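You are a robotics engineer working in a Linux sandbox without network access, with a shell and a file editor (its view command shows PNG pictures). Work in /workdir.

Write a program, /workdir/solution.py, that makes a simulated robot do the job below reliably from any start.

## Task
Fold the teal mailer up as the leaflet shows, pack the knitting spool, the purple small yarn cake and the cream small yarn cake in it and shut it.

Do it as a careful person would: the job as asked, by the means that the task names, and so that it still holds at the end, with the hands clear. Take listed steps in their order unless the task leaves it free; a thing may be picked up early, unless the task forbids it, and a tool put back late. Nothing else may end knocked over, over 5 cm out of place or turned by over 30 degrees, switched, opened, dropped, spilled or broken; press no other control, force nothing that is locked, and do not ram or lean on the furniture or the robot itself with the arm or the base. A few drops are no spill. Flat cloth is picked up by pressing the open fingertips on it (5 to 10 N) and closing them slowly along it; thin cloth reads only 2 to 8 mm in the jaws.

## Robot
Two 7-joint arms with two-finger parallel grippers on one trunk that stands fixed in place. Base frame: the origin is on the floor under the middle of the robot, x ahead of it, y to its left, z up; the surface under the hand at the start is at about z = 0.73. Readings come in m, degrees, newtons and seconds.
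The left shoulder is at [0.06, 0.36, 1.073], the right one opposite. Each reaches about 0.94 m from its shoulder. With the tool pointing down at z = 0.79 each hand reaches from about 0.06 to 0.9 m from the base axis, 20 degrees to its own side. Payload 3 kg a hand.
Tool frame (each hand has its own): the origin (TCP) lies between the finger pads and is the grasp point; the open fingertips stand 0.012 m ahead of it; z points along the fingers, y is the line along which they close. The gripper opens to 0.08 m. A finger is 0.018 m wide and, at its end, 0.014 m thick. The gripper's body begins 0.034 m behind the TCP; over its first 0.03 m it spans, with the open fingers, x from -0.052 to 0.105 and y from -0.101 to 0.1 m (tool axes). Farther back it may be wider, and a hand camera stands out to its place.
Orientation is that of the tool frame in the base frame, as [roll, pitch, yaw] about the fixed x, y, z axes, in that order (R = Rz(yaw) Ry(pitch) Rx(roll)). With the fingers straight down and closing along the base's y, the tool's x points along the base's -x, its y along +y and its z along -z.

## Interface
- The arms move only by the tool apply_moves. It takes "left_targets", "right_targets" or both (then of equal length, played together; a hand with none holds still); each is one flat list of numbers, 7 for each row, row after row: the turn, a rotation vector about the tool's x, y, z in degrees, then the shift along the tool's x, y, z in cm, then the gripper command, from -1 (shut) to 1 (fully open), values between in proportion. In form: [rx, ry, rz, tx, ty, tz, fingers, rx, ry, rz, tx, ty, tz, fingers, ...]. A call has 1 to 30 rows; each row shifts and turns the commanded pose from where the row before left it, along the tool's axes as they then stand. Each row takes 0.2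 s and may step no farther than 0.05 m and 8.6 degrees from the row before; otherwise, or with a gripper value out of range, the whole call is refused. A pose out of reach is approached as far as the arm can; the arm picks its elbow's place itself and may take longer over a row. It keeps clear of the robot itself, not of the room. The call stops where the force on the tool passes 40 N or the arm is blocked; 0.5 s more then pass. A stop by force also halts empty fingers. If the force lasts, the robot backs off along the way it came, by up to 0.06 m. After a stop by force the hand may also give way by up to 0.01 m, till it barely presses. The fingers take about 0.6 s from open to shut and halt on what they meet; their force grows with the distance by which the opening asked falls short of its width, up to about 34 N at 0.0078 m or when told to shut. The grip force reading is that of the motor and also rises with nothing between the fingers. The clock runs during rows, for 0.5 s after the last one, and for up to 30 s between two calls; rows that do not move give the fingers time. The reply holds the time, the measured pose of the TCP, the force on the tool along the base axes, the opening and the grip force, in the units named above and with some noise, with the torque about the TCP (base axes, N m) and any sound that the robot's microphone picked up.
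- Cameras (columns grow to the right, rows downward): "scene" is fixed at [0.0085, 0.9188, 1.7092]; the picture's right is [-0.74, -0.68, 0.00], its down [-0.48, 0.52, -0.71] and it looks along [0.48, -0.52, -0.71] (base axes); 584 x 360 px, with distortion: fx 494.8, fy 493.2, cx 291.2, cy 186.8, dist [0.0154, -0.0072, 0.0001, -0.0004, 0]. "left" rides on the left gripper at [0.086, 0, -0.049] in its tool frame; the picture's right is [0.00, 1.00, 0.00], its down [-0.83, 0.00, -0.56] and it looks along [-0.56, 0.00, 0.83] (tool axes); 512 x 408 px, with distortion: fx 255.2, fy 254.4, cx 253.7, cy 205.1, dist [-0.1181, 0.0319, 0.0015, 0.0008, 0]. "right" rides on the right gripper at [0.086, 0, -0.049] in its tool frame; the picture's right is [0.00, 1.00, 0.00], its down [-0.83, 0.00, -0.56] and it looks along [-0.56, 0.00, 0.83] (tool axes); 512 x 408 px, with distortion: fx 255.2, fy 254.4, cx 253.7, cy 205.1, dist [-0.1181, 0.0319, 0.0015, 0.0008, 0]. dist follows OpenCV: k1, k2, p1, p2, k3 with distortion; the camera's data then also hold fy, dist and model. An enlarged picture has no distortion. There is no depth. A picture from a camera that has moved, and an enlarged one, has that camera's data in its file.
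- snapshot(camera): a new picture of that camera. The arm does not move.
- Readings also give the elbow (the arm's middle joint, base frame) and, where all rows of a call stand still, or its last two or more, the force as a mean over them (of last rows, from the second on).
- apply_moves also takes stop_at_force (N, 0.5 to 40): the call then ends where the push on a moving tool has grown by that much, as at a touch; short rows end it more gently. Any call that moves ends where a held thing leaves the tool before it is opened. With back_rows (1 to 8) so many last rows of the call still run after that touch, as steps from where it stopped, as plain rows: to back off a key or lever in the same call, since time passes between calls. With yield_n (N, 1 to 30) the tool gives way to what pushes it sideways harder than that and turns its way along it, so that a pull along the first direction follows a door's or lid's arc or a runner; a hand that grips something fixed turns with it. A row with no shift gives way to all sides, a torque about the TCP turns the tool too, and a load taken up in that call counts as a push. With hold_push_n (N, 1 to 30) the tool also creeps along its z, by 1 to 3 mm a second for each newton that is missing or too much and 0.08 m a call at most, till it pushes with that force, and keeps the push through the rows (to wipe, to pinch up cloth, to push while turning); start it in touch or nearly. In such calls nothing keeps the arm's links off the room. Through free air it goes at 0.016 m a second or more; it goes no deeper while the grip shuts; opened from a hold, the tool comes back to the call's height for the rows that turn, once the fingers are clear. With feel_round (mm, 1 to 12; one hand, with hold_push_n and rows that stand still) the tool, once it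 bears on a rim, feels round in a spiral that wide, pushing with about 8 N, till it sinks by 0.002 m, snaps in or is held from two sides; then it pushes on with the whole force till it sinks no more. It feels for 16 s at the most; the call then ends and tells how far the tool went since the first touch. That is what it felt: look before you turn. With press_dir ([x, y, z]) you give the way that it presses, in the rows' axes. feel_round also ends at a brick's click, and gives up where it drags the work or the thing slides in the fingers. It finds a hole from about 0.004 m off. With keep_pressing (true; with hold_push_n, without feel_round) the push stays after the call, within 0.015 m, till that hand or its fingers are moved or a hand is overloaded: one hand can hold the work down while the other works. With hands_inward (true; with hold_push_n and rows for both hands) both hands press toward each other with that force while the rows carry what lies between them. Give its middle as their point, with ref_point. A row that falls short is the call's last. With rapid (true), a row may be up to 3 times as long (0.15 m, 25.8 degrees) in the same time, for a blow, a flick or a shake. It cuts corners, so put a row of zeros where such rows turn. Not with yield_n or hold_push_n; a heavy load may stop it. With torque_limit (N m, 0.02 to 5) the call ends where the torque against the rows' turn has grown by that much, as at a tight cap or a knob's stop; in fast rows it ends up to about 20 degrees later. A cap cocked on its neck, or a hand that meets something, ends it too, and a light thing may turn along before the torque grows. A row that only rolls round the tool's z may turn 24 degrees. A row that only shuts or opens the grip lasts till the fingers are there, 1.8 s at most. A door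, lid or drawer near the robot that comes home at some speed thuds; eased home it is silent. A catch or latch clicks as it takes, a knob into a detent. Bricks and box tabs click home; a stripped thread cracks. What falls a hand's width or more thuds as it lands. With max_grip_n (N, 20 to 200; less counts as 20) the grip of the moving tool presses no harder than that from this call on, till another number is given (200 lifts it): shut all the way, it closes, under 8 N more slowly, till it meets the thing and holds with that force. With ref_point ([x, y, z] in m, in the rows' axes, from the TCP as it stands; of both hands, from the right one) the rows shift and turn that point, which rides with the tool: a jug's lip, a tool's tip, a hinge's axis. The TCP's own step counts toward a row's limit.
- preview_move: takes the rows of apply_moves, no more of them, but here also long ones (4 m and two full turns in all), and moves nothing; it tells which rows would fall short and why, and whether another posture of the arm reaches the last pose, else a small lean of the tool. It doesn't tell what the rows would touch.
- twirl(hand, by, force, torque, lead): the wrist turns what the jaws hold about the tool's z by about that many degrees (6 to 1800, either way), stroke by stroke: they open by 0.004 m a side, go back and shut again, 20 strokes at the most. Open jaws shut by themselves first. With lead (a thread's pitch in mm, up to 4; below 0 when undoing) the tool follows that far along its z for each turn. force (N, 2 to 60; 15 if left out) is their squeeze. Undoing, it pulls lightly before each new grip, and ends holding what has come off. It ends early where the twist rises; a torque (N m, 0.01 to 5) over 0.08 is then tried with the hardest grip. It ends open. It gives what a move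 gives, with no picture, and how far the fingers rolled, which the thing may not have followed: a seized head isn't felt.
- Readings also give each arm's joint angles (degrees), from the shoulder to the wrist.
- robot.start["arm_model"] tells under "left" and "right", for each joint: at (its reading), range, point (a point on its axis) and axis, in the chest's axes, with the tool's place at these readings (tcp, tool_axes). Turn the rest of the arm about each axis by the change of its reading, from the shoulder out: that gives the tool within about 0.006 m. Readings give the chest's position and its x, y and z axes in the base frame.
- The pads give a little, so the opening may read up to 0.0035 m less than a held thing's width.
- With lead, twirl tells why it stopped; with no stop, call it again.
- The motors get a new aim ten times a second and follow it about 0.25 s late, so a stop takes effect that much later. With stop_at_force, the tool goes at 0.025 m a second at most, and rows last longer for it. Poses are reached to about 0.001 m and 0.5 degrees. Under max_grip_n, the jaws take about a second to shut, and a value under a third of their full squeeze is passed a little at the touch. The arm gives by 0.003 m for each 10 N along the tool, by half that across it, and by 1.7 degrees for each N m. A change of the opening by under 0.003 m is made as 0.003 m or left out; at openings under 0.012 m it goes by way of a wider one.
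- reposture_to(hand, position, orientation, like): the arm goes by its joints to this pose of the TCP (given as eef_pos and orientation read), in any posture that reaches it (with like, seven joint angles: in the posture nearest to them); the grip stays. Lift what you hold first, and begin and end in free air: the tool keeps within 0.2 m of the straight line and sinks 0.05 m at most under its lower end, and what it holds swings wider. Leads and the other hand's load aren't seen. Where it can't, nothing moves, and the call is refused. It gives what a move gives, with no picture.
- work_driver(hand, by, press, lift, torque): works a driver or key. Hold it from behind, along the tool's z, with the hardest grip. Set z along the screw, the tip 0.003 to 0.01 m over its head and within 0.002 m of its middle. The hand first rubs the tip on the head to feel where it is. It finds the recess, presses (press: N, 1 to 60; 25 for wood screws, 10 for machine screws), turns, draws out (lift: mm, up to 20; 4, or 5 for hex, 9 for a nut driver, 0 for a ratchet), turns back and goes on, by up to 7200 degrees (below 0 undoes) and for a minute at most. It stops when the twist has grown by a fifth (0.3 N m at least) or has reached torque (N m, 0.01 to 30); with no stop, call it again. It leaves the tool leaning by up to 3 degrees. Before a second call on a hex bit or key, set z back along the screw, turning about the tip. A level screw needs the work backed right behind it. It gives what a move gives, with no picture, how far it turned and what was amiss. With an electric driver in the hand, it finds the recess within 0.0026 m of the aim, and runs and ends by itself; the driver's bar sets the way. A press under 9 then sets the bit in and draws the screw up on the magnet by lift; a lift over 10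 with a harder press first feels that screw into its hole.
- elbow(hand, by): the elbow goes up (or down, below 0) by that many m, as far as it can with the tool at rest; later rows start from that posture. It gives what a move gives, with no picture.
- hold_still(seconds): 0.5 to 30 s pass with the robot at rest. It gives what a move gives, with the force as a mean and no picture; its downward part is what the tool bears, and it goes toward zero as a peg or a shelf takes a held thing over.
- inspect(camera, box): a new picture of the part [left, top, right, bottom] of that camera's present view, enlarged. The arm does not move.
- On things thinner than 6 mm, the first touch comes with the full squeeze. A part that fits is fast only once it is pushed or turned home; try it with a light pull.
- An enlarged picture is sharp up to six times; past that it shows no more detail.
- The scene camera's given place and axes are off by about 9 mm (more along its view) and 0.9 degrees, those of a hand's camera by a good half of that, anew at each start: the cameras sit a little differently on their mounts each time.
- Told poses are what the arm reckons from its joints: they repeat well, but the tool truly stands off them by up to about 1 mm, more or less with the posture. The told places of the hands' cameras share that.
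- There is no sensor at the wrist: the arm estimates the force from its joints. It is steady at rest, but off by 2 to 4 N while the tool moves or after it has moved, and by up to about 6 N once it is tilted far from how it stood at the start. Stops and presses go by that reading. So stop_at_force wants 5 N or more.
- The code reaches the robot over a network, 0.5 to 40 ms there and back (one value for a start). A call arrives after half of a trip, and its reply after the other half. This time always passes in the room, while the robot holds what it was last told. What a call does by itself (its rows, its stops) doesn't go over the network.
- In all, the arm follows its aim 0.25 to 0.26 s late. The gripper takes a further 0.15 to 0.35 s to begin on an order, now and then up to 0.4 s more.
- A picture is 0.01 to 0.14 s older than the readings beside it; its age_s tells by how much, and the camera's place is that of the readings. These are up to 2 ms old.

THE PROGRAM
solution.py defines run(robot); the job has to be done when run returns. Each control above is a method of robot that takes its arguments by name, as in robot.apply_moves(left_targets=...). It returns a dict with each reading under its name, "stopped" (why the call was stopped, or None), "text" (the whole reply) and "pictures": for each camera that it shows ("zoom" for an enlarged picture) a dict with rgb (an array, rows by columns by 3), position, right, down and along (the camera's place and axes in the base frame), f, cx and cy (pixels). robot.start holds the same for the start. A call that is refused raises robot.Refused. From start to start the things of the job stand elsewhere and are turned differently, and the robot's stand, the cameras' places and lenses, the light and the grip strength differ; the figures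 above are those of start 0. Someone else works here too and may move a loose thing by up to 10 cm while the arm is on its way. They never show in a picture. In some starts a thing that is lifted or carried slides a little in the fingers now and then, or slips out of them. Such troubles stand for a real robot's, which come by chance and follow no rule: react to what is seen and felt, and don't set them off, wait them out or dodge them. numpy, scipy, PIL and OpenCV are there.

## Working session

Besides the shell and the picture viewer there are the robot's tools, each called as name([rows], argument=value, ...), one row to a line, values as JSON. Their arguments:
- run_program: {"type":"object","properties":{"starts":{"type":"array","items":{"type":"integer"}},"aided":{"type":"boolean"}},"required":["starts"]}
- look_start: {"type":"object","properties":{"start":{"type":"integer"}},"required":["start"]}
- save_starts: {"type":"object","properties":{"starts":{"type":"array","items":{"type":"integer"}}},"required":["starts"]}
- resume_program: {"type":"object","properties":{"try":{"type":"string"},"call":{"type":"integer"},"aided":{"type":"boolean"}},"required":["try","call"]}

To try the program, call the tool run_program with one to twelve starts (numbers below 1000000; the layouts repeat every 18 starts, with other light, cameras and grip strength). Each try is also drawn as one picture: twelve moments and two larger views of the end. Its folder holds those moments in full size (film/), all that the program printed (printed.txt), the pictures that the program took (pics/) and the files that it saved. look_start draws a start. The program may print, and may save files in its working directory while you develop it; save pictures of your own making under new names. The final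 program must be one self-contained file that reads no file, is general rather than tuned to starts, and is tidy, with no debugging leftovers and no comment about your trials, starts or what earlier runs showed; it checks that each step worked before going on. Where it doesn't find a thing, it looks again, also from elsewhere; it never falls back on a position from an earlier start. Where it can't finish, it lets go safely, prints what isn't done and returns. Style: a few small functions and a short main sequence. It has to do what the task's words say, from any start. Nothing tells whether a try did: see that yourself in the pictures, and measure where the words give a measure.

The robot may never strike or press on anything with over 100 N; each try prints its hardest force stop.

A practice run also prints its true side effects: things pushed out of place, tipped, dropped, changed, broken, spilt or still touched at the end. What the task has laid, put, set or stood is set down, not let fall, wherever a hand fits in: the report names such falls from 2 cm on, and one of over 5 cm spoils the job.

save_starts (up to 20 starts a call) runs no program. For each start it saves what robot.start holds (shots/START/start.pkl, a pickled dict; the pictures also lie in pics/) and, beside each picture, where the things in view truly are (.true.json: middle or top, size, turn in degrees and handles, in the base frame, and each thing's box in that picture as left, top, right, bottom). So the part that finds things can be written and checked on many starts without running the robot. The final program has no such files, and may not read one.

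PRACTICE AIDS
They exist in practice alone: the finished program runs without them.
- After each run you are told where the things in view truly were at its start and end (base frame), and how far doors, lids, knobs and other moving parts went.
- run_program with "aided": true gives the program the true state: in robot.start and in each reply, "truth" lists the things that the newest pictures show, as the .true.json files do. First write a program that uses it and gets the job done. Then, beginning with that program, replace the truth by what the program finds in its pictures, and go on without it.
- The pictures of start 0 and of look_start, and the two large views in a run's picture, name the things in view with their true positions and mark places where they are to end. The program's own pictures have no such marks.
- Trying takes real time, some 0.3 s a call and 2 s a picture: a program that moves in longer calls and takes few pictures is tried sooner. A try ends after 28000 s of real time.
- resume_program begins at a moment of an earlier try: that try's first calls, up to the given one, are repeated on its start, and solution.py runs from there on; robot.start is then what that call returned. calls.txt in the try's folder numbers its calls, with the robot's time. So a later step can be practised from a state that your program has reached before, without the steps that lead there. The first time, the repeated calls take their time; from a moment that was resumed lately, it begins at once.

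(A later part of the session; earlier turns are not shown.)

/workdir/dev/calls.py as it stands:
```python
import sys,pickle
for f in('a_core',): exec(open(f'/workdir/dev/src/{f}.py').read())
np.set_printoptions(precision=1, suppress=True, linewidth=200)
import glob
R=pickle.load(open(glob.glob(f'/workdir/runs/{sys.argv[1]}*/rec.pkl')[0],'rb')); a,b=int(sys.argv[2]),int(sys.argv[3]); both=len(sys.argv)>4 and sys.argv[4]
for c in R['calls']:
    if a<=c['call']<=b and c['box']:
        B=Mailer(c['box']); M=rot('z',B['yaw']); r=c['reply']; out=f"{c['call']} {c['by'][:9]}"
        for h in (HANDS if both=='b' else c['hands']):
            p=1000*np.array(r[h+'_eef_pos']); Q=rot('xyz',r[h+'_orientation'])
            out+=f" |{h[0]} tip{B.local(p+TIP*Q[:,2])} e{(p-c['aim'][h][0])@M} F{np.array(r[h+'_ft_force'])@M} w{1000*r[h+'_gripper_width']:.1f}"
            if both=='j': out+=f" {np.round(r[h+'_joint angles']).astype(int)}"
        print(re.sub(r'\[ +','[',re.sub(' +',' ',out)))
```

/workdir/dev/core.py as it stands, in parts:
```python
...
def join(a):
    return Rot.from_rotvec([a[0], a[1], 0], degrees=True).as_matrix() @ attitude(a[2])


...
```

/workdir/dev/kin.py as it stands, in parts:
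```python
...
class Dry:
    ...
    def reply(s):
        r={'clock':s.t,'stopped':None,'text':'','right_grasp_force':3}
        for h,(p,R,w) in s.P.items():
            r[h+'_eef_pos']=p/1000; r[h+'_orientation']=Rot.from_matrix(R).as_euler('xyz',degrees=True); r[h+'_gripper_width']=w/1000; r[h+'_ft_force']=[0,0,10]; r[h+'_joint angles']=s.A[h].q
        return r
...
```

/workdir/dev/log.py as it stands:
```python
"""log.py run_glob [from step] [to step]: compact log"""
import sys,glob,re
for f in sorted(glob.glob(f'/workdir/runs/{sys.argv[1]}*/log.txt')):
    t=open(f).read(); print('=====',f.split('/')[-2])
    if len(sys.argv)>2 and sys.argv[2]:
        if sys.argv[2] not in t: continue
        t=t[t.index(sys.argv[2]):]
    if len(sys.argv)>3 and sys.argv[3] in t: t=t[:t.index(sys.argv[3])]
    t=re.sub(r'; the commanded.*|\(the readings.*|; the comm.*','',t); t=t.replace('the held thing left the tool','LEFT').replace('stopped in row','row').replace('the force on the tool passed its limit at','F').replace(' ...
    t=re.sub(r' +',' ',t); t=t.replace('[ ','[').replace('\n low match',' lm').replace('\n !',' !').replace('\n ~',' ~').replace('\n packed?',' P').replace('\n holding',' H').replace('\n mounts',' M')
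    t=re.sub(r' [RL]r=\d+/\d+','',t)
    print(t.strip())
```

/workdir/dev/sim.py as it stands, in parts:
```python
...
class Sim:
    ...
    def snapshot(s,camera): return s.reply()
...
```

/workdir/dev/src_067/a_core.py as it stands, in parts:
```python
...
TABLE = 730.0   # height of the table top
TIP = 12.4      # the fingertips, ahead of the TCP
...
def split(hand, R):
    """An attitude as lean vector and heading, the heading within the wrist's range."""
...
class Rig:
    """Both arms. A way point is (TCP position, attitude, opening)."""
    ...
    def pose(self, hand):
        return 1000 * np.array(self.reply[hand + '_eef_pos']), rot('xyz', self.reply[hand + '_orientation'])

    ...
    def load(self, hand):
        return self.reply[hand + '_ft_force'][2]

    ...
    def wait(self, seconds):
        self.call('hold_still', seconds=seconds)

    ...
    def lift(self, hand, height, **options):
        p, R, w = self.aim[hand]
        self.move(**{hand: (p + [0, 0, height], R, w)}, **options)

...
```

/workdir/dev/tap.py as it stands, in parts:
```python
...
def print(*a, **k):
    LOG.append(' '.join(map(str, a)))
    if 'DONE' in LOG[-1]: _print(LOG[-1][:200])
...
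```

View /workdir/runs/068_start33/film.png

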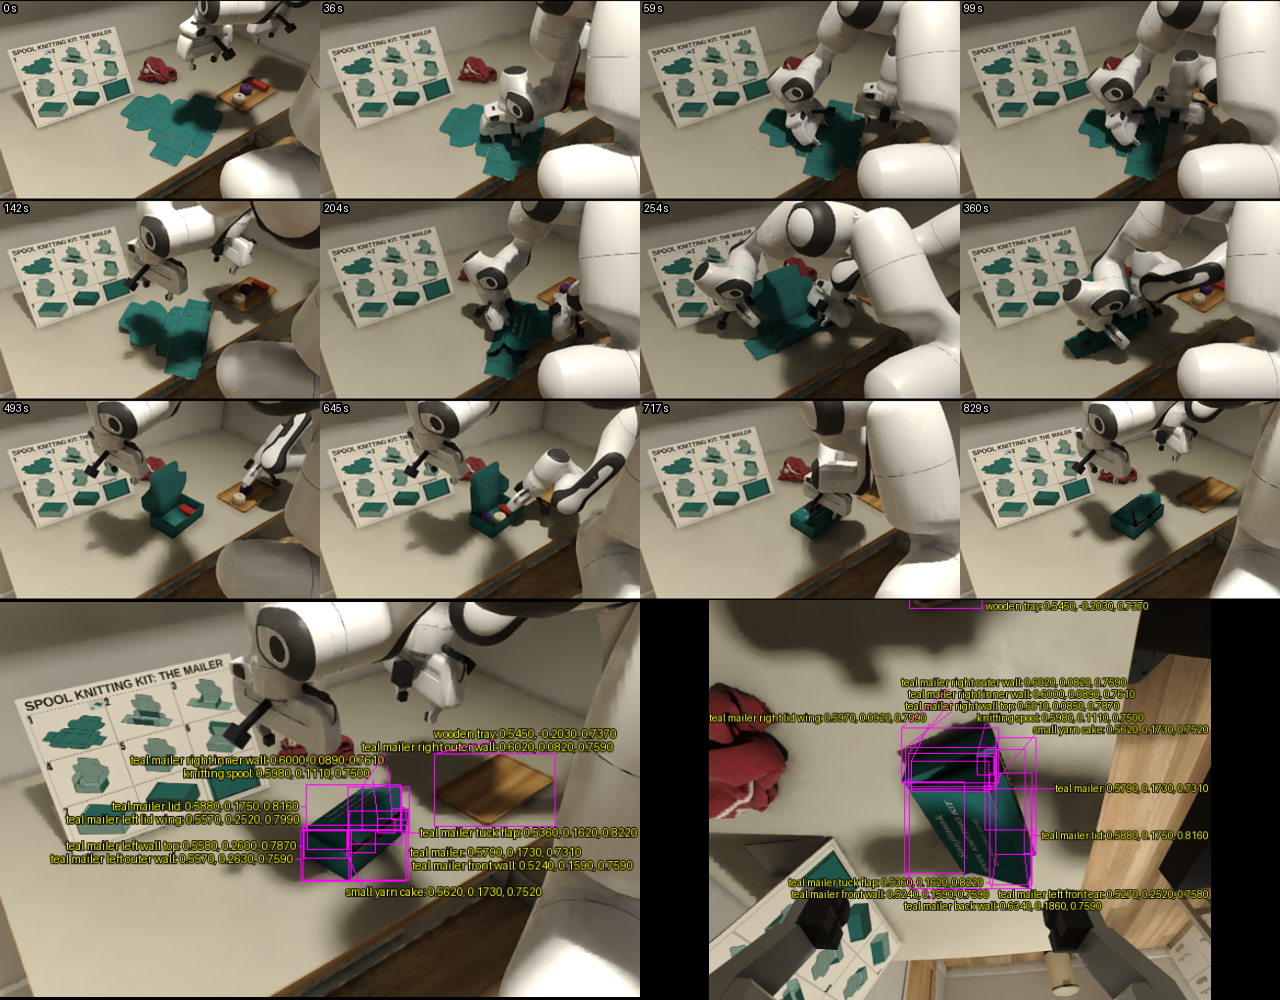

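```bash
cd /workdir && python dev/calls.py 068 411 456; echo; python dev/log.py 061_start31 "the left wing"| cut -c1-300;  python dev/log.py 061_start25 "the left wing"| cut -c1-300; python dev/log.py 061_start21 "the left wing"| cut -c1-300;python dev/log.py 061_start24 "the left wing"| cut -c1-300; python dev/log.py 061_start33 "the left wing"| cut -c1-300
```

```text
411 shut |l tip[-217.8 41. 278.6] e[-0.3 0.1 0.1] F[0.8 -1.7 -1.5] w79.6
412 pinch |r tip[90.1 -80.2 135.9] e[0.1 -0.2 0.9] F[-1.1 -1.3 0.7] w28.4
413 pinch |r tip[89.6 -36.6 45.5] e[-0.4 -0.6 -0.5] F[-0.7 -2. 1.1] w28.4
414 pinch |r tip[89.9 -36.5 46.5] e[-0.1 -0.5 0.5] F[-0.4 -3.5 3.1] w9.0
415 pinch |r tip[89.7 -36.2 46.5] e[-0.3 -0.2 4.5] F[0.5 -5.1 9.5] w9.0
416 shut |r tip[88.8 -35.5 46.2] e[-1.2 0.5 4.2] F[-1.5 -3.3 8.5] w9.0
417 crease |l tip[-0. 73.3 275.1] e[0. -0.2 -0.2] F[-0.1 -0.9 -1.1] w40.3
418 crease |l tip[-0.7 66.5 184.4] e[-0.7 -0.3 -1.2] F[1. -1.7 -2. ] w40.3
419 crease |l tip[-0.5 66.7 185.7] e[-0.5 -0. 0.1] F[0.6 -1.9 -1.8] w2.9
420 crease |l tip[-0. 94.3 176.3] e[-0.1 0.5 2.9] F[-1.1 0.1 7.1] w2.9
421 crease |l tip[-0.4 46.7 227.1] e[-0.4 0.2 -0.8] F[-1.1 -1. -0.6] w39.8
422 crease |l tip[-0.4 83.1 222.6] e[-0.4 -0.3 0.1] F[0.1 -0.8 -1.3] w44.9
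423 crease |l tip[-0.1 51. 149.3] e[-0.1 0.3 1.5] F[-2.3 -1.2 3.6] w45.1
424 crease |l tip[0.2 55.9 128.8] e[0.2 0.3 0.5] F[-0.7 -1.2 2.7] w16.5
425 shut |l tip[0.1 56. 128.5] e[0.1 0.3 0.2] F[-0.6 -0.8 2.7] w6.8
426 let_go |r tip[88.8 -35.5 46.1] e[-1.2 0.5 0.6] F[-1.6 2.1 2.7] w9.0
427 let_go |r tip[89.6 -36.5 45.3] e[-0.4 -0.5 -0.2] F[-1.2 -0.7 1.5] w40.0
428 let_go |r tip[90.3 -36.4 55.5] e[0.2 -0.4 -0. ] F[0.2 -2. -2.1] w40.0
429 let_go |r tip[90.1 -36.3 70.2] e[0. -0.3 -0.3] F[-1.5 -1.5 -0.4] w40.0
430 shut |r tip[202.3 -45.8 278.3] e[-0.2 -0.9 -0.2] F[-0. -1.2 -1.7] w80.1
431 shut |l tip[-0.1 -1.7 97.3] e[-0.2 0.3 -0.3] F[-1.1 1.7 1.5] w6.8
432 shut |l tip[-0.1 -17.9 94.9] e[-0.1 0.6 1.1] F[1. 0.6 1.1] w52.1
433 shut |l tip[0.1 -24.2 75.6] e[0.1 1.2 3. ] F[-1.6 -1.4 7.4] w52.8
434 shut |l tip[-0.4 -31.1 59.3] e[-0.3 0.8 1.7] F[-0.6 -0.5 5.4] w61.6
435 shut |l tip[-0.3 -31.2 55. ] e[-0.3 0.7 1.4] F[-0.6 -1.6 5.1] w61.6
437 shut |l tip[-0.2 -34.8 63.7] e[-0.2 0.7 0. ] F[-0.1 -0.4 -0.9] w70.0
438 shut |l tip[-0.4 -25.7 94.1] e[-0.4 0.9 -0.5] F[-0.4 -0.7 -1.8] w80.1
439 shut |l tip[-0.3 -25.7 163.9] e[-0.3 0.8 -0.7] F[-0.3 0.7 -1.4] w80.1
440 look |l tip[-138.7 38.6 246.8] e[1.2 -0.1 -0.2] F[-1.2 -0.5 -1.3] w80.1 |r tip[130.1 -16.3 246.7] e[-0. 0. -0.3] F[-0.7 -1.9 0.5] w80.1
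445 shut |l tip[-1.8 17.5 167.3] e[-1.9 0.2 0.6] F[0.1 -0.3 -1.2] w80.1 |r tip[202.7 -44.6 278.5] e[0.1 -0. -0. ] F[-1.5 -1. -1.2] w80.1
446 shut |l tip[-0.4 -18.6 93.9] e[-0.5 -0.3 0.1] F[-0.2 -0.2 -0.8] w51.9
447 shut |l tip[-0.3 -25.8 72.9] e[-0.3 -0.1 0.3] F[0.6 0.3 0.2] w53.2
448 shut |l tip[0.1 -32.4 58.5] e[0.1 -0.4 0.9] F[-0.4 -1.3 1.6] w62.3
449 shut |l tip[0. -32.6 54.7] e[0. -0.6 1.1] F[0.7 -1.3 2.3] w62.3
451 shut |l tip[-0.1 -35.7 63.9] e[-0.1 -0.2 0.2] F[-0.7 0.5 -0.6] w70.2
452 shut |l tip[0.1 -27.1 94.4] e[0.1 -0.6 -0.2] F[-0.1 -0.9 -1.2] w80.1
453 shut |l tip[-0.7 -27.2 164.4] e[-0.7 -0.7 -0.2] F[-0.6 0.6 -1.2] w80.1
454 look |l tip[-138.4 37.7 246.9] e[1.5 -0.8 -0.1] F[0.3 -0.3 -1. ] w80.1 |r tip[131.6 -15.9 247.1] e[1.4 0.2 0.1] F[-2.1 -0.8 -0.5] w80.1

===== 061_start31
the left wing
 look c477 t719 q0.78 at 582,172,-77.8 err [-0.5 0.8] 0.1 Lw=86/88 (-6, -15, 22, 'c', 0) (57, 1, 20, 92, 0) (-47, 25, 22, 'c', 0)
shutting the lid
 look c510 t787 q0.85 at 579,174,-78.5 err [0. -0.6] -0.6 lid=122/nan tuck=96/nan (-47, 27, 22, 'c', 0) (-6, -16, 22, 'c', 0) (59, 2, 20, 91, 0)
DONE
===== 061_start25
the left wing lm 0.69 lm 0.69
 look c556 t821 q0.79 at 584,170,-77.9 err [0.1 1.1] 0.0 Lw=86/88 (57, 1, 20, 91, 0) (-46, 27, 22, 'c', 0) (-6, -16, 22, 'c', 0)
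shutting the lid
 look c589 t880 q0.73 at 580,169,-78.4 err [0.6 -2. ] -1.1 lid=58/55 tuck=104/103 Ri=90/97 (-6, -18, 22, 'c', 0) (59, 1, 20, 90, 0) (-48, 25, 22, 'c', 0) lm 0.42
 look c603 t908 q0.76 at 586,171,-258.0 err [-0.1 2.6] 179.9 lid=91/nan tuck=96/nan Ri=90/97 (61, 2, 20, 91, 0) (-49, 26, 22, 'c', 0) (-6, -17, 22, 'c', 0)
DONE
===== 061_start21
the left wing
 look c541 t827 q0.79 at 531,170,-78.0 err [0.3 -0.5] -0.1 Lw=88/87 (-4, -15, 22, 'c', 0) (-46, 21, 22, 'c', 0) (58, -2, 20, 92, 0)
shutting the lid
 look c574 t894 q0.77 at 525,169,-78.1 err [-0.2 -1.1] -0.7 lid=59/55 tuck=105/103 Ri=90/97 (-48, 20, 22, 'c', 0) (60, 1, 20, 92, 0) (-6, -18, 22, 'c', 0)
 look c588 t919 q0.91 at 525,169,-78.0 err [-0.3 -0.7] -0.0 lid=91/nan tuck=96/nan Ri=90/97 (-49, 21, 22, 'c', 0) (62, 2, 20, 92, 0) (-6, -17, 22, 'c', 0)
DONE
===== 061_start24
the left wing
 look c538 t803 q0.79 at 532,169,-78.8 err [-0.4 -1. ] -0.4 Lw=89/87 (-46, 25, 22, 'c', 0) (-5, -19, 22, 'c', 0) (57, 1, 20, 93, 0)
shutting the lid
 look c571 t869 q0.84 at 532,172,-78.5 err [-1.8 -1.2] 0.0 lid=116/nan tuck=96/nan (58, 0, 20, 93, 0) (-48, 24, 22, 'c', 0) (-7, -18, 22, 'c', 0)
DONE
===== 061_start33
the left wing
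 look c462 t704 q0.77 at 533,172,-78.0 err [-0.8 0.3] -0.6 Lw=89/88 (58, -4, 20, 85, 0) (-6, -17, 22, 'c', 0) (-47, 23, 22, 'c', 0)
shutting the lid ! 471 row 8 (right hand): the arm was blocked (forearm on the other arm)
 back off: row 8 (right hand): the arm was blocked (forearm on the other arm) ! 473 row 3 (right hand): the arm was blocked ! 474 row 2 (left hand): the arm was blocked (arm near the other arm)
 look c479 t731 q0.78 at 517,161,-64.7 err [-1.1 0.6] -0.3 lid=-3/-4 tuck=22/21 Ri=90/96 (67, -4, 20, 90, 45) (-47, 25, 22, 'c', 0) (-8, -16, 22, 'c', 0) ! 499 row 4 (left hand): F 42 N 
 back off: row 4 (left hand): F 42 N  lm 0.63 lm 0.49
 look c511 t781 q0.76 at 510,158,-63.2 err [0.8 1.3] -0.0 lid=46/42 tuck=100/104 (-47, 24, 22, 'c', 0) (-7, -21, 22, 'c', 0) (65, -7, 20, 93, 45) ! 516 row 3 (left hand): F 42 N 
 back off: row 3 (left hand): F 42 N 
 look c523 t800 q0.77 at 499,153,-63.0 err [-0.8 -1.3] -0.3 lid=46/44 tuck=101/104 Ri=90/98 (64, -6, 20, 94, 45) (-9, -21, 22, 'c', 0) (-49, 25, 22, 'c', 0) ! 528 row 2 (left hand): F 43 N 
 back off: row 2 (left hand): F 43 N  lm 0.64 lm 0.70 lm 0.67 lm 0.44 lm 0.67 lm 0.64
 look c545 t827 q0.64 at 492,149,-62.2 err [0.5 -0.6] -0.3 lid=48/44 tuck=103/104 Ri=90/98 (65, -6, 20, 94, 45) (-8, -21, 22, 'c', 0) (-49, 26, 22, 'c', 0) ! 550 row 3 (left hand): F 42 N 
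 back off: row 3 (left hand): F 42 N 
 look c557 t845 q0.72 at 485,146,-61.9 err [-0.4 -1.4] -0.5 lid=49/44 tuck=104/104 Ri=90/98 (-7, -21, 22, 'c', 0) (65, -6, 20, 93, 45) (-51, 26, 22, 'c', 0)
NOT DONE: shutting the lid (row 3 (left hand): F 42 N 
 back off: row 3 (left hand): F 42 N
```

```bash
cd /workdir && python dev/calls.py 061_start31 496 506; python dev/calls.py 061_start25 578 603 | grep -v look; python dev/calls.py 061_start21 563 588| grep -v look; cat > solution.py <<'E'
def run(robot):
    T={}
    for cam in ('scene','left','right'):
        r=robot.snapshot(camera=cam); t=r.get('truth') or []; t=t['things'] if isinstance(t,dict) else t
        T.update({e['name']+(str(e['centre']) if 'cake' in e['name'] else ''):e for e in t})
    print('; '.join(f"{k.replace('teal mailer ','')} {e.get('now', e.get('centre'))}" for k,e in T.items()))
E
```

```text
496 shut |r tip[201. -47.7 278.6] e[-0.5 -0.7 0.1] F[0.7 -1. -1.1] w80.2
497 shut |l tip[0.3 -2.4 97.4] e[0.3 -0.4 -0.2] F[0.9 0.2 4.3] w7.6
498 shut |l tip[-0.2 -17.7 95.1] e[-0.3 0.6 1.3] F[2.2 2. 5.4] w52.1
499 shut |l tip[0.1 -24.6 75.1] e[0.1 1. 2.5] F[1. 2.2 7.6] w52.8
500 shut |l tip[-0.6 -31.4 59.2] e[-0.7 0.6 1.6] F[0.3 0.3 6.2] w61.9
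501 shut |l tip[-0.5 -31.7 55.2] e[-0.5 0.3 1.6] F[1.6 0.1 6.6] w61.9
503 shut |l tip[-0.5 -35.7 63.6] e[-0.5 -0.2 -0.1] F[-0.2 0.9 1.8] w70.7
504 shut |l tip[-0.1 -26.5 94.9] e[-0.1 0.1 0.3] F[0.7 0.6 1. ] w80.2
505 shut |l tip[-0.9 -27. 164.5] e[-0.9 -0.4 -0.1] F[1.5 1.3 2.5] w80.2
506 look |l tip[-140.3 39.7 247. ] e[-0.5 -0.6 0. ] F[0.5 0.7 1.9] w80.2 |r tip[130.8 -17.7 247.3] e[1.1 0. 0.3] F[-0.8 -0.4 0.2] w80.2
578 shut |l tip[0.8 -25.6 74.4] e[0.8 0. 1.8] F[0.6 -1.2 4.3] w53.7
579 shut |l tip[0.3 -32. 59.6] e[0.2 -0.1 2. ] F[-0.7 -0.1 7.4] w61.5
580 shut |l tip[0.2 -32.1 55.4] e[0.2 -0.2 1.8] F[-2. -1.2 5. ] w61.9
582 shut |l tip[0.3 -35.8 63.5] e[0.3 -0.2 -0.2] F[-2.3 -0.5 -1. ] w70.7
583 shut |l tip[-0.2 -26.9 94.5] e[-0.2 -0.4 -0.1] F[-0.2 -1.1 -0.6] w79.9
584 shut |l tip[-0.3 -27.5 164.4] e[-0.3 -0.9 -0.2] F[0.9 0.1 -1.6] w79.9
590 shut |l tip[-1.3 14.2 167.2] e[-1.3 0.2 0.6] F[-0.5 0. -1.2] w79.9 |r tip[202.1 -45.1 278.5] e[-0.4 -0. -0. ] F[0.8 1. 0.5] w79.9
591 shut |l tip[-0.1 -19.4 94.3] e[-0.1 -1. 0.5] F[-2. -2.1 -1.3] w51.7
592 shut |l tip[0.2 -26.1 73.5] e[0.1 -0.5 0.9] F[-1.2 1. 1.4] w54.7
593 shut |l tip[0.1 -32.1 58.9] e[0.1 -0.2 1.3] F[-0.6 -1.4 2.9] w62.9
594 shut |l tip[-0. -32.3 55.3] e[0. -0.3 1.7] F[-2.3 -2.6 4.7] w62.6
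596 shut |l tip[-0.2 -36.5 63.8] e[-0.2 -0.9 0.1] F[-1.9 -0.4 -1.7] w70.7
597 shut |l tip[0.1 -27.3 94.7] e[0. -0.7 0.1] F[-1.8 -1.7 -0.5] w79.6
598 shut |l tip[0. -27.5 164.5] e[-0. -0.9 -0.1] F[-1.1 0.4 -0.6] w79.6
563 shut |l tip[0.8 -25.4 75.2] e[0.7 0.2 2.6] F[-1.9 -0.3 6.2] w53.2
564 shut |l tip[0.7 -32.5 59.9] e[0.8 -0.5 2.3] F[-2.2 0.1 5.3] w60.2
565 shut |l tip[0.6 -32.5 55.5] e[0.7 -0.6 1.9] F[-1.7 0.5 4.5] w60.2
567 shut |l tip[0.6 -35.6 64.1] e[0.6 -0.1 0.4] F[-0.5 0.2 0.6] w70.4
568 shut |l tip[0.5 -27. 94.8] e[0.5 -0.5 0.2] F[-0.7 0.1 0. ] w80.0
569 shut |l tip[0. -26.6 164. ] e[-0. -0. -0.6] F[-1.7 -0.5 -0.5] w80.0
575 shut |l tip[-1.3 14.1 166.4] e[-1.3 1.3 -0.2] F[-0.6 -1.3 -0.8] w80.0 |r tip[202.1 -46.2 278.6] e[0.1 0. 0.1] F[1.4 -0.2 0.1] w80.0
576 shut |l tip[-0.3 -18.6 93.5] e[-0.3 -0.2 -0.3] F[-0.3 -0.5 -0.7] w52.0
577 shut |l tip[-0.2 -25.5 72.4] e[-0.3 0.2 -0.2] F[-1.3 2.2 1.8] w53.2
578 shut |l tip[0.1 -31.6 58.2] e[0.1 0.4 0.6] F[-1.4 -0.4 4. ] w63.0
579 shut |l tip[0.1 -31.5 55.1] e[0.1 0.4 1.5] F[-3. -1.1 7.4] w62.8
581 shut |l tip[-0.1 -35.5 63.1] e[-0. -0. -0.6] F[-1.3 0.4 -0.1] w70.2
582 shut |l tip[0.3 -25.7 94.1] e[0.3 0.9 -0.5] F[-0.3 -1. -1.2] w80.0
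583 shut |l tip[0.3 -26.1 163.8] e[0.3 0.5 -0.8] F[-1.9 1.6 -1.2] w80.0
```

resume_program(try="068_start33", call=436, aided=true)

```text
start 33: the program ran to its end; ended at 690 s after 3 calls; force stops 0; side effects: kit box lid is still touched; picture: runs/069_start33/film.png
truly, at the start (base frame, m): teal mailer middle [0.54, 0.154, 0.731], turned -64.0 degrees; knitting spool middle [0.553, -0.284, 0.751], turned 5.0 degrees; teal mailer inside top [0.544, 0.156, 0.733], turned -64.0 degrees; small yarn cake middle [0.557, -0.201, 0.753], turned -175.0 degrees; small yarn cake middle [0.526, -0.119, 0.753], turned -135.0 degrees; wooden tray middle [0.545, -0.203, 0.737], turned 5.0 degrees; teal mailer front wall middle [0.465, 0.117, 0.731], turned to 0.0 degrees (shut 90.0, open 0.0); teal mailer left front ear middle [0.415, 0.22, 0.731], turned to -0.0 degrees (shut 90.0, open 0.0); teal mailer back wall middle [0.615, 0.192, 0.731], turned to -0.0 degrees (shut 90.0, open 0.0); teal mailer left outer wall middle [0.486, 0.263, 0.731], turned to -0.0 degrees (shut 90.0, open 0.0); teal mailer right front ear middle [0.517, 0.015, 0.731], turned to -0.0 degrees (shut 90.0, open 0.0); teal mailer right outer wall middle [0.594, 0.046, 0.731], turned to -0.0 degrees (shut 90.0, open 0.0); teal mailer left wall top middle [0.472, 0.29, 0.731], turned to 0.0 degrees (shut 90.0, open 0.0); teal mailer left back ear middle [0.563, 0.294, 0.731], turned to 0.0 degrees (shut 90.0, open 0.0); teal mailer right wall top middle [0.608, 0.018, 0.731], turned to 0.0 degrees (shut 90.0, open 0.0); teal mailer right back ear middle [0.665, 0.089, 0.731], turned to 0.0 degrees (shut 90.0, open 0.0)
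truly, at the end (base frame, m): teal mailer middle [0.581, 0.171, 0.731], turned -78.0 degrees; teal mailer lid middle [0.582, 0.171, 0.784], turned to 91.3 degrees (shut 90.0, open 0.0); teal mailer tuck flap middle [0.532, 0.161, 0.758], turned to 96.4 degrees (shut 90.0, open 0.0); teal mailer front wall middle [0.526, 0.16, 0.759], turned to 89.3 degrees (shut 90.0, open 0.0); teal mailer back wall middle [0.636, 0.182, 0.759], turned to 91.3 degrees (shut 90.0, open 0.0); teal mailer right lid wing middle [0.598, 0.09, 0.764], turned to 88.9 degrees (shut 90.0, open 0.0); teal mailer left lid wing middle [0.565, 0.252, 0.764], turned to 88.9 degrees (shut 90.0, open 0.0); teal mailer right wall top middle [0.6, 0.083, 0.787], turned to 79.0 degrees (shut 90.0, open 0.0); teal mailer left wall top middle [0.563, 0.259, 0.787], turned to 88.8 degrees (shut 90.0, open 0.0); teal mailer right inner wall middle [0.599, 0.086, 0.761], turned to 100.1 degrees (shut 90.0, open 0.0); teal mailer right front ear middle [0.568, 0.076, 0.758], turned to 89.5 degrees (shut 90.0, open 0.0); teal mailer left front ear middle [0.532, 0.253, 0.758], turned to 89.5 degrees (shut 90.0, open 0.0); teal mailer left inner wall middle [0.564, 0.256, 0.76], turned to 90.4 degrees (shut 90.0, open 0.0); teal mailer right outer wall middle [0.6, 0.079, 0.759], turned to 89.6 degrees (shut 90.0, open 0.0); teal mailer left outer wall middle [0.562, 0.263, 0.759], turned to 89.5 degrees (shut 90.0, open 0.0); wooden tray middle [0.545, -0.203, 0.737], turned 5.0 degrees
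truly, parts that move: teal mailer front wall turns from 90 (shut) to 0 (open) degrees: 0 at the start, 0 to 90.4 on the way, 89.3 at the end; teal mailer left front ear turns from 90 (shut) to 0 (open) degrees: -0 at the start, -8.4 to 150.2 on the way, 89.5 at the end; teal mailer back wall turns from 90 (shut) to 0 (open) degrees: -0 at the start, -0 to 91.4 on the way, 91.3 at the end; teal mailer left outer wall turns from 90 (shut) to 0 (open) degrees: -0 at the start, -0 to 90.5 on the way, 89.5 at the end; teal mailer right front ear turns from 90 (shut) to 0 (open) degrees: -0 at the start, -8.4 to 152.4 on the way, 89.5 at the end; teal mailer right outer wall turns from 90 (shut) to 0 (open) degrees: -0 at the start, -0 to 90.5 on the way, 89.6 at the end; teal mailer left wall top turns from 90 (shut) to 0 (open) degrees: 0 at the start, 0 to 98.2 on the way, 88.8 at the end; teal mailer left back ear turns from 90 (shut) to 0 (open) degrees: 0 at the start, -4.4 to 144.8 on the way, 89.5 at the end
teal mailer [0.581, 0.171, 0.731]; knitting spool [0.594, 0.113, 0.75]; inside None; small yarn cake[0.593, 0.222, 0.752] [0.593, 0.222, 0.752]; small yarn cake[0.561, 0.173, 0.752] [0.561, 0.173, 0.752]; lid 91.3; tuck flap 96.4; front wall 89.3; back wall 91.3; right lid wing 88.9; left lid wing 88.9; right wall top 79.0; left wall top 88.8; right inner wall 100.1; right front ear 89.5; left front ear 89.5; left inner wall 90.4; right outer wall 89.6; left outer wall 89.5; right back ear 89.5; wooden tray [0.545, -0.203, 0.737]
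```

```bash
cd /workdir && cat solution.py && ls runs | tail -3
```

```text
def run(robot):
    T={}
    for cam in ('scene','left','right'):
        r=robot.snapshot(camera=cam); t=r.get('truth') or []; t=t['things'] if isinstance(t,dict) else t
        T.update({e['name']+(str(e['centre']) if 'cake' in e['name'] else ''):e for e in t})
    print('; '.join(f"{k.replace('teal mailer ','')} {e.get('now', e.get('centre'))}" for k,e in T.items()))
067_start24
068_start33
069_start33
```

resume_program(try="061_start31", call=502, aided=true)

```text
start 31: the program ran to its end; ended at 778 s after 3 calls; force stops 0; side effects: kit box lid is still touched; picture: runs/070_start31/film.png
truly, at the start (base frame, m): teal mailer middle [0.647, 0.132, 0.731], turned 0.0 degrees; knitting spool middle [0.514, -0.228, 0.751], turned -104.0 degrees; teal mailer inside top [0.647, 0.136, 0.733], turned 0.0 degrees; small yarn cake middle [0.591, -0.26, 0.753], turned 76.0 degrees; small yarn cake middle [0.679, -0.258, 0.753], turned 116.0 degrees; wooden tray middle [0.594, -0.248, 0.737], turned -104.0 degrees; teal mailer back wall middle [0.647, 0.216, 0.731], turned to -0.0 degrees (shut 90.0, open 0.0); teal mailer right back ear middle [0.762, 0.214, 0.731], turned to 0.0 degrees (shut 90.0, open 0.0); teal mailer right outer wall middle [0.768, 0.132, 0.731], turned to -0.0 degrees (shut 90.0, open 0.0); teal mailer front wall middle [0.647, 0.048, 0.731], turned to 0.0 degrees (shut 90.0, open 0.0); teal mailer lid middle [0.647, 0.298, 0.731], turned to -0.0 degrees (shut 90.0, open 0.0); teal mailer right wall top middle [0.799, 0.132, 0.731], turned to 0.0 degrees (shut 90.0, open 0.0); teal mailer left back ear middle [0.532, 0.215, 0.731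], turned to 0.0 degrees (shut 90.0, open 0.0); teal mailer left outer wall middle [0.526, 0.132, 0.731], turned to -0.0 degrees (shut 90.0, open 0.0); teal mailer right lid wing middle [0.749, 0.299, 0.731], turned to 0.0 degrees (shut 90.0, open 0.0); teal mailer right front ear middle [0.762, 0.049, 0.731], turned to -0.0 degrees (shut 90.0, open 0.0)
truly, at the end (base frame, m): teal mailer lid middle [0.578, 0.174, 0.784], turned to 91.5 degrees (shut 90.0, open 0.0); teal mailer tuck flap middle [0.53, 0.164, 0.758], turned to 99.6 degrees (shut 90.0, open 0.0); teal mailer front wall middle [0.523, 0.162, 0.759], turned to 89.5 degrees (shut 90.0, open 0.0); teal mailer right lid wing middle [0.596, 0.093, 0.764], turned to 88.9 degrees (shut 90.0, open 0.0); teal mailer back wall middle [0.633, 0.185, 0.759], turned to 91.4 degrees (shut 90.0, open 0.0); teal mailer right wall top middle [0.597, 0.086, 0.787], turned to 84.1 degrees (shut 90.0, open 0.0); teal mailer left lid wing middle [0.561, 0.254, 0.764], turned to 88.9 degrees (shut 90.0, open 0.0); teal mailer right inner wall middle [0.596, 0.089, 0.76], turned to 95.1 degrees (shut 90.0, open 0.0); teal mailer right front ear middle [0.566, 0.079, 0.758], turned to 89.5 degrees (shut 90.0, open 0.0); teal mailer left wall top middle [0.559, 0.262, 0.787], turned to 84.4 degrees (shut 90.0, open 0.0); teal mailer left inner wall middle [0.56, 0.258, 0.76], turned to 94.8 degrees (shut 90.0, open 0.0); teal mailer right outer wall middle [0.598, 0.082, 0.759], turned to 89.5 degrees (shut 90.0, open 0.0); teal mailer left outer wall middle [0.559, 0.265, 0.759], turned to 89.5 degrees (shut 90.0, open 0.0); wooden tray middle [0.594, -0.248, 0.737], turned -105.0 degrees; red jumper middle [0.966, -0.007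, 0.754], its own corners (two of the hem, then the upper outer ends) [[0.979, 0.089, 0.735], [1.054, -0.093, 0.733], [0.991, -0.05, 0.738], [0.911, -0.013, 0.733]], the middle of its top edge [1.032, 0.017, 0.731], 20% lying open
truly, parts that move: teal mailer back wall turns from 90 (shut) to 0 (open) degrees: -0 at the start, -0.1 to 144.3 on the way, 91.4 at the end; teal mailer right back ear turns from 90 (shut) to 0 (open) degrees: 0 at the start, -18.4 to 146.4 on the way, 89.5 at the end; teal mailer right outer wall turns from 90 (shut) to 0 (open) degrees: -0 at the start, -4.1 to 90.5 on the way, 89.5 at the end; teal mailer front wall turns from 90 (shut) to 0 (open) degrees: 0 at the start, 0 to 143.5 on the way, 89.5 at the end; teal mailer lid turns from 90 (shut) to 0 (open) degrees: -0 at the start, -38.1 to 91.5 on the way, 91.5 at the end; teal mailer right wall top turns from 90 (shut) to 0 (open) degrees: 0 at the start, -0.2 to 88.6 on the way, 84.1 at the end; teal mailer left back ear turns from 90 (shut) to 0 (open) degrees: 0 at the start, -18.4 to 145.8 on the way, 89.5 at the end; teal mailer left outer wall turns from 90 (shut) to 0 (open) degrees: -0 at the start, -0 to 90.5 on the way, 89.5 at the end
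teal mailer [0.578, 0.174, 0.731]; knitting spool [0.592, 0.117, 0.75]; inside None; small yarn cake[0.594, 0.226, 0.752] [0.594, 0.226, 0.752]; small yarn cake[0.561, 0.177, 0.752] [0.561, 0.177, 0.752]; lid 91.5; tuck flap 99.6; front wall 89.5; right lid wing 88.9; back wall 91.4; right wall top 84.1; left lid wing 88.9; right inner wall 95.1; right front ear 89.5; left wall top 84.4; left front ear 89.5; left inner wall 94.8; right outer wall 89.5; left outer wall 89.5; wooden tray [0.594, -0.248, 0.737]; red jumper [0.966, -0.007, 0.754]
```

```bash
cd /workdir && cat > dev/probe_head.py <<'E'

np.set_printoptions(precision=1, suppress=True, linewidth=200)
def truth(rig, cams=('scene',)):
    T = {}
    for cam in cams:
        r = rig.robot.snapshot(camera=cam); t = r.get('truth') or []; t = t['things'] if isinstance(t, dict) else t
        T.update({e['name'].replace('teal mailer ', ''): e for e in t})
    return T
def show(rig, tag, keys=('lid', 'tuck flap', 'front wall', 'back wall', 'right lid wing', 'left lid wing', 'right wall top', 'left wall top'), cams=('left',)):
    T = truth(rig, cams); p, R = rig.pose('left')
    print(tag, f"z{p[2] - TIP - TABLE:.1f} F{rig.load('left'):.1f}", ' '.join(f"{''.join(w[0] for w in k.split())}={T[k]['now']}" for k in keys if k in T), re.findall('^heard.*', rig.reply['text'], re.M) or '')
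E
cat dev/src/a_core.py dev/src/b_see.py dev/src/c_ops.py dev/probe_head.py > solution.py; cat >> solution.py <<'E'
def run(robot):
    rig = Rig(robot); rig.aim['left'] = (*rig.pose('left'), 66)
    show(rig, 'start')
    for k, dz in enumerate((1, 1, 1, 2, 3, 5)):
        rig.lift('left', dz, step=1, loose=3); show(rig, 'up')
    for k, dz in enumerate((-13, -2, -2, -2)):
        rig.lift('left', dz, step=1, loose=3); show(rig, 'down')
    for k, dz in enumerate((7, 2, 3, 5)):
        rig.lift('left', dz, step=1, loose=3); show(rig, 'up')
    rig.wait(10); show(rig, 'later')
E
```

```text
(no output)
```

resume_program(try="068_start33", call=436, aided=true)

```text
start 33: the program ran to its end; ended at 718 s after 31 calls; force stops 0; side effects: kit box lid is still touched; picture: runs/071_start33/film.png
truly, at the start (base frame, m): teal mailer middle [0.54, 0.154, 0.731], turned -64.0 degrees; knitting spool middle [0.553, -0.284, 0.751], turned 5.0 degrees; teal mailer inside top [0.544, 0.156, 0.733], turned -64.0 degrees; small yarn cake middle [0.557, -0.201, 0.753], turned -175.0 degrees; small yarn cake middle [0.526, -0.119, 0.753], turned -135.0 degrees; wooden tray middle [0.545, -0.203, 0.737], turned 5.0 degrees; teal mailer front wall middle [0.465, 0.117, 0.731], turned to 0.0 degrees (shut 90.0, open 0.0); teal mailer left front ear middle [0.415, 0.22, 0.731], turned to -0.0 degrees (shut 90.0, open 0.0); teal mailer back wall middle [0.615, 0.192, 0.731], turned to -0.0 degrees (shut 90.0, open 0.0); teal mailer left outer wall middle [0.486, 0.263, 0.731], turned to -0.0 degrees (shut 90.0, open 0.0); teal mailer right front ear middle [0.517, 0.015, 0.731], turned to -0.0 degrees (shut 90.0, open 0.0); teal mailer right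 outer wall middle [0.594, 0.046, 0.731], turned to -0.0 degrees (shut 90.0, open 0.0); teal mailer left wall top middle [0.472, 0.29, 0.731], turned to 0.0 degrees (shut 90.0, open 0.0); teal mailer left back ear middle [0.563, 0.294, 0.731], turned to 0.0 degrees (shut 90.0, open 0.0); teal mailer right wall top middle [0.608, 0.018, 0.731], turned to 0.0 degrees (shut 90.0, open 0.0); teal mailer right back ear middle [0.665, 0.089, 0.731], turned to 0.0 degrees (shut 90.0, open 0.0)
truly, at the end (base frame, m): teal mailer middle [0.584, 0.171, 0.731], turned -78.0 degrees; knitting spool middle [0.598, 0.112, 0.75], turned 10.0 degrees; teal mailer lid middle [0.585, 0.171, 0.794], turned to 80.7 degrees (shut 90.0, open 0.0); teal mailer tuck flap middle [0.532, 0.16, 0.778], turned to 97.5 degrees (shut 90.0, open 0.0); teal mailer front wall middle [0.528, 0.16, 0.759], turned to 89.4 degrees (shut 90.0, open 0.0); teal mailer right lid wing middle [0.598, 0.09, 0.775], turned to 88.9 degrees (shut 90.0, open 0.0); teal mailer left lid wing middle [0.564, 0.251, 0.775], turned to 88.6 degrees (shut 90.0, open 0.0); teal mailer right wall top middle [0.602, 0.083, 0.787], turned to 79.0 degrees (shut 90.0, open 0.0); teal mailer left wall top middle [0.566, 0.26, 0.787], turned to 88.8 degrees (shut 90.0, open 0.0); teal mailer back wall middle [0.639, 0.182, 0.759], turned to 91.2 degrees (shut 90.0, open 0.0); teal mailer right inner wall middle [0.601, 0.086, 0.761], turned to 100.1 degrees (shut 90.0, open 0.0); teal mailer left front ear middle [0.535, 0.253, 0.758], turned to 89.5 degrees (shut 90.0, open 0.0); teal mailer left inner wall middle [0.567, 0.256, 0.76], turned to 90.4 degrees (shut 90.0, open 0.0); teal mailer right outer wall middle [0.603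, 0.08, 0.759], turned to 89.6 degrees (shut 90.0, open 0.0); teal mailer left outer wall middle [0.565, 0.263, 0.759], turned to 89.5 degrees (shut 90.0, open 0.0); wooden tray middle [0.545, -0.203, 0.737], turned 5.0 degrees
truly, parts that move: teal mailer front wall turns from 90 (shut) to 0 (open) degrees: 0 at the start, 0 to 89.4 on the way, 89.4 at the end; teal mailer left front ear turns from 90 (shut) to 0 (open) degrees: -0 at the start, -0 to 89.5 on the way, 89.5 at the end; teal mailer back wall turns from 90 (shut) to 0 (open) degrees: -0 at the start, -0 to 91.3 on the way, 91.2 at the end; teal mailer left outer wall turns from 90 (shut) to 0 (open) degrees: -0 at the start, -0 to 89.5 on the way, 89.5 at the end; teal mailer right front ear turns from 90 (shut) to 0 (open) degrees: -0 at the start, -0 to 89.5 on the way, 89.5 at the end; teal mailer right outer wall turns from 90 (shut) to 0 (open) degrees: -0 at the start, -0 to 89.6 on the way, 89.6 at the end; teal mailer left wall top turns from 90 (shut) to 0 (open) degrees: 0 at the start, 0 to 88.8 on the way, 88.8 at the end; teal mailer left back ear turns from 90 (shut) to 0 (open) degrees: 0 at the start, 0 to 0 on the way, 0 at the end
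start z55.0 F5.0 l=91.3 tf=96.4 fw=89.3 bw=91.3 rlw=88.9 llw=88.9 rwt=79.0 lwt=88.8 
up z55.2 F2.8 l=91.5 tf=96.2 fw=89.4 bw=91.1 rlw=88.9 llw=88.9 rwt=79.0 lwt=88.8 
up z56.2 F1.7 l=90.4 tf=96.2 fw=89.4 bw=91.1 rlw=88.9 llw=88.8 rwt=79.0 lwt=88.8 
up z56.8 F1.4 l=89.6 tf=96.2 fw=89.4 bw=91.1 rlw=88.9 llw=88.8 rwt=79.0 lwt=88.8 
up z59.0 F0.0 l=87.0 tf=96.2 fw=89.4 bw=91.2 rlw=88.9 llw=88.7 rwt=79.0 lwt=88.8 
up z61.7 F-0.2 l=84.2 tf=96.2 fw=89.4 bw=91.2 rlw=88.9 llw=88.7 rwt=79.0 lwt=88.8 
up z66.7 F-0.6 l=78.7 tf=98.7 fw=89.4 bw=91.2 rlw=88.9 llw=88.5 rwt=79.0 lwt=88.8 
down z55.0 F2.8 l=91.5 tf=97.4 fw=89.4 bw=91.2 rlw=88.9 llw=88.9 rwt=79.0 lwt=88.8 
down z54.7 F5.8 l=91.5 tf=97.4 fw=89.4 bw=91.2 rlw=88.9 llw=88.9 rwt=79.0 lwt=88.8 
down z54.5 F10.1 l=91.5 tf=97.3 fw=89.4 bw=91.2 rlw=88.9 llw=88.9 rwt=79.0 lwt=88.8 
down z54.2 F14.5 l=91.5 tf=97.3 fw=89.4 bw=91.2 rlw=88.9 llw=88.9 rwt=79.0 lwt=88.8 
up z55.2 F1.4 l=91.4 tf=97.3 fw=89.4 bw=91.2 rlw=88.9 llw=88.9 rwt=79.0 lwt=88.8 
up z56.5 F-1.0 l=90.0 tf=97.3 fw=89.4 bw=91.3 rlw=88.9 llw=88.8 rwt=79.0 lwt=88.8 
up z60.2 F0.7 l=85.6 tf=97.3 fw=89.4 bw=91.2 rlw=88.9 llw=88.7 rwt=79.0 lwt=88.8 
up z64.9 F0.2 l=80.7 tf=97.5 fw=89.4 bw=91.2 rlw=88.9 llw=88.6 rwt=79.0 lwt=88.8 
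later z64.8 F0.9 l=80.7 tf=97.5 fw=89.4 bw=91.2 rlw=88.9 llw=88.6 rwt=79.0 lwt=88.8
```

resume_program(try="061_start31", call=502, aided=true)

```text
start 31: the program ran to its end; ended at 806 s after 31 calls; force stops 0; side effects: none; picture: runs/072_start31/film.png
truly, at the start (base frame, m): teal mailer middle [0.647, 0.132, 0.731], turned 0.0 degrees; knitting spool middle [0.514, -0.228, 0.751], turned -104.0 degrees; teal mailer inside top [0.647, 0.136, 0.733], turned 0.0 degrees; small yarn cake middle [0.591, -0.26, 0.753], turned 76.0 degrees; small yarn cake middle [0.679, -0.258, 0.753], turned 116.0 degrees; wooden tray middle [0.594, -0.248, 0.737], turned -104.0 degrees; teal mailer back wall middle [0.647, 0.216, 0.731], turned to -0.0 degrees (shut 90.0, open 0.0); teal mailer right back ear middle [0.762, 0.214, 0.731], turned to 0.0 degrees (shut 90.0, open 0.0); teal mailer right outer wall middle [0.768, 0.132, 0.731], turned to -0.0 degrees (shut 90.0, open 0.0); teal mailer front wall middle [0.647, 0.048, 0.731], turned to 0.0 degrees (shut 90.0, open 0.0); teal mailer lid middle [0.647, 0.298, 0.731], turned to -0.0 degrees (shut 90.0, open 0.0); teal mailer right wall top middle [0.799, 0.132, 0.731], turned to 0.0 degrees (shut 90.0, open 0.0); teal mailer left back ear middle [0.532, 0.215, 0.731], turned to 0.0 degrees (shut 90.0, open 0.0); teal mailer left outer wall middle [0.526, 0.132, 0.731], turned to -0.0 degrees (shut 90.0, open 0.0); teal mailer right lid wing middle [0.749, 0.299, 0.731], turned to 0.0 degrees (shut 90.0, open 0.0); teal mailer right front ear middle [0.762, 0.049, 0.731], turned to -0.0 degrees (shut 90.0, open 0.0)
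truly, at the end (base frame, m): teal mailer lid middle [0.581, 0.174, 0.785], turned to 90.7 degrees (shut 90.0, open 0.0); teal mailer tuck flap middle [0.532, 0.164, 0.759], turned to 99.5 degrees (shut 90.0, open 0.0); teal mailer front wall middle [0.525, 0.162, 0.759], turned to 89.5 degrees (shut 90.0, open 0.0); teal mailer right wall top middle [0.599, 0.086, 0.787], turned to 84.1 degrees (shut 90.0, open 0.0); teal mailer right lid wing middle [0.597, 0.093, 0.765], turned to 88.9 degrees (shut 90.0, open 0.0); teal mailer back wall middle [0.635, 0.185, 0.759], turned to 91.3 degrees (shut 90.0, open 0.0); teal mailer left lid wing middle [0.563, 0.254, 0.765], turned to 88.9 degrees (shut 90.0, open 0.0); teal mailer left wall top middle [0.562, 0.262, 0.787], turned to 84.4 degrees (shut 90.0, open 0.0); teal mailer right inner wall middle [0.598, 0.089, 0.76], turned to 95.1 degrees (shut 90.0, open 0.0); teal mailer left inner wall middle [0.563, 0.258, 0.76], turned to 94.8 degrees (shut 90.0, open 0.0); teal mailer right outer wall middle [0.6, 0.082, 0.759], turned to 89.5 degrees (shut 90.0, open 0.0); teal mailer left outer wall middle [0.561, 0.265, 0.759], turned to 89.5 degrees (shut 90.0, open 0.0); wooden tray middle [0.594, -0.248, 0.737], turned -105.0 degrees
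truly, parts that move: teal mailer back wall turns from 90 (shut) to 0 (open) degrees: -0 at the start, -0 to 91.4 on the way, 91.3 at the end; teal mailer right back ear turns from 90 (shut) to 0 (open) degrees: 0 at the start, 0 to 0 on the way, 0 at the end; teal mailer right outer wall turns from 90 (shut) to 0 (open) degrees: -0 at the start, -0 to 89.5 on the way, 89.5 at the end; teal mailer front wall turns from 90 (shut) to 0 (open) degrees: 0 at the start, 0 to 89.5 on the way, 89.5 at the end; teal mailer lid turns from 90 (shut) to 0 (open) degrees: -0 at the start, -0 to 91.5 on the way, 90.7 at the end; teal mailer right wall top turns from 90 (shut) to 0 (open) degrees: 0 at the start, 0 to 84.1 on the way, 84.1 at the end; teal mailer left back ear turns from 90 (shut) to 0 (open) degrees: 0 at the start, 0 to 0 on the way, 0 at the end; teal mailer left outer wall turns from 90 (shut) to 0 (open) degrees: -0 at the start, -0 to 89.5 on the way, 89.5 at the end
start z55.2 F6.3 l=91.5 tf=99.6 fw=89.5 bw=91.4 rlw=88.9 llw=88.9 rwt=84.1 lwt=84.4 
up z55.5 F4.4 l=91.2 tf=99.4 fw=89.5 bw=91.3 rlw=88.9 llw=88.9 rwt=84.1 lwt=84.4 
up z55.9 F2.0 l=91.2 tf=99.4 fw=89.5 bw=91.3 rlw=88.9 llw=88.9 rwt=84.1 lwt=84.4 
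up z56.1 F1.2 l=91.1 tf=99.4 fw=89.5 bw=91.3 rlw=88.9 llw=88.9 rwt=84.1 lwt=84.4 
up z58.3 F1.6 l=91.0 tf=99.4 fw=89.5 bw=91.3 rlw=88.9 llw=88.9 rwt=84.1 lwt=84.4 
up z61.4 F1.0 l=91.0 tf=99.4 fw=89.5 bw=91.3 rlw=88.9 llw=88.9 rwt=84.1 lwt=84.4 
up z66.6 F1.0 l=91.0 tf=99.4 fw=89.5 bw=91.3 rlw=88.9 llw=88.9 rwt=84.1 lwt=84.4 
down z55.2 F6.2 l=91.5 tf=99.4 fw=89.5 bw=91.3 rlw=88.9 llw=88.9 rwt=84.1 lwt=84.4 
down z55.0 F9.0 l=91.5 tf=99.4 fw=89.5 bw=91.3 rlw=88.9 llw=88.9 rwt=84.1 lwt=84.4 
down z54.6 F12.7 l=91.5 tf=99.4 fw=89.5 bw=91.3 rlw=88.9 llw=88.9 rwt=84.1 lwt=84.4 
down z54.3 F17.4 l=91.5 tf=99.4 fw=89.5 bw=91.4 rlw=88.9 llw=88.9 rwt=84.1 lwt=84.4 
up z55.4 F5.6 l=91.5 tf=99.5 fw=89.5 bw=91.3 rlw=88.9 llw=88.9 rwt=84.1 lwt=84.4 
up z56.5 F1.9 l=90.7 tf=99.5 fw=89.5 bw=91.3 rlw=88.9 llw=88.9 rwt=84.1 lwt=84.4 
up z59.2 F1.0 l=90.7 tf=99.5 fw=89.5 bw=91.3 rlw=88.9 llw=88.9 rwt=84.1 lwt=84.4 
up z64.5 F1.1 l=90.7 tf=99.5 fw=89.5 bw=91.3 rlw=88.9 llw=88.9 rwt=84.1 lwt=84.4 
later z64.5 F1.1 l=90.7 tf=99.5 fw=89.5 bw=91.3 rlw=88.9 llw=88.9 rwt=84.1 lwt=84.4
```

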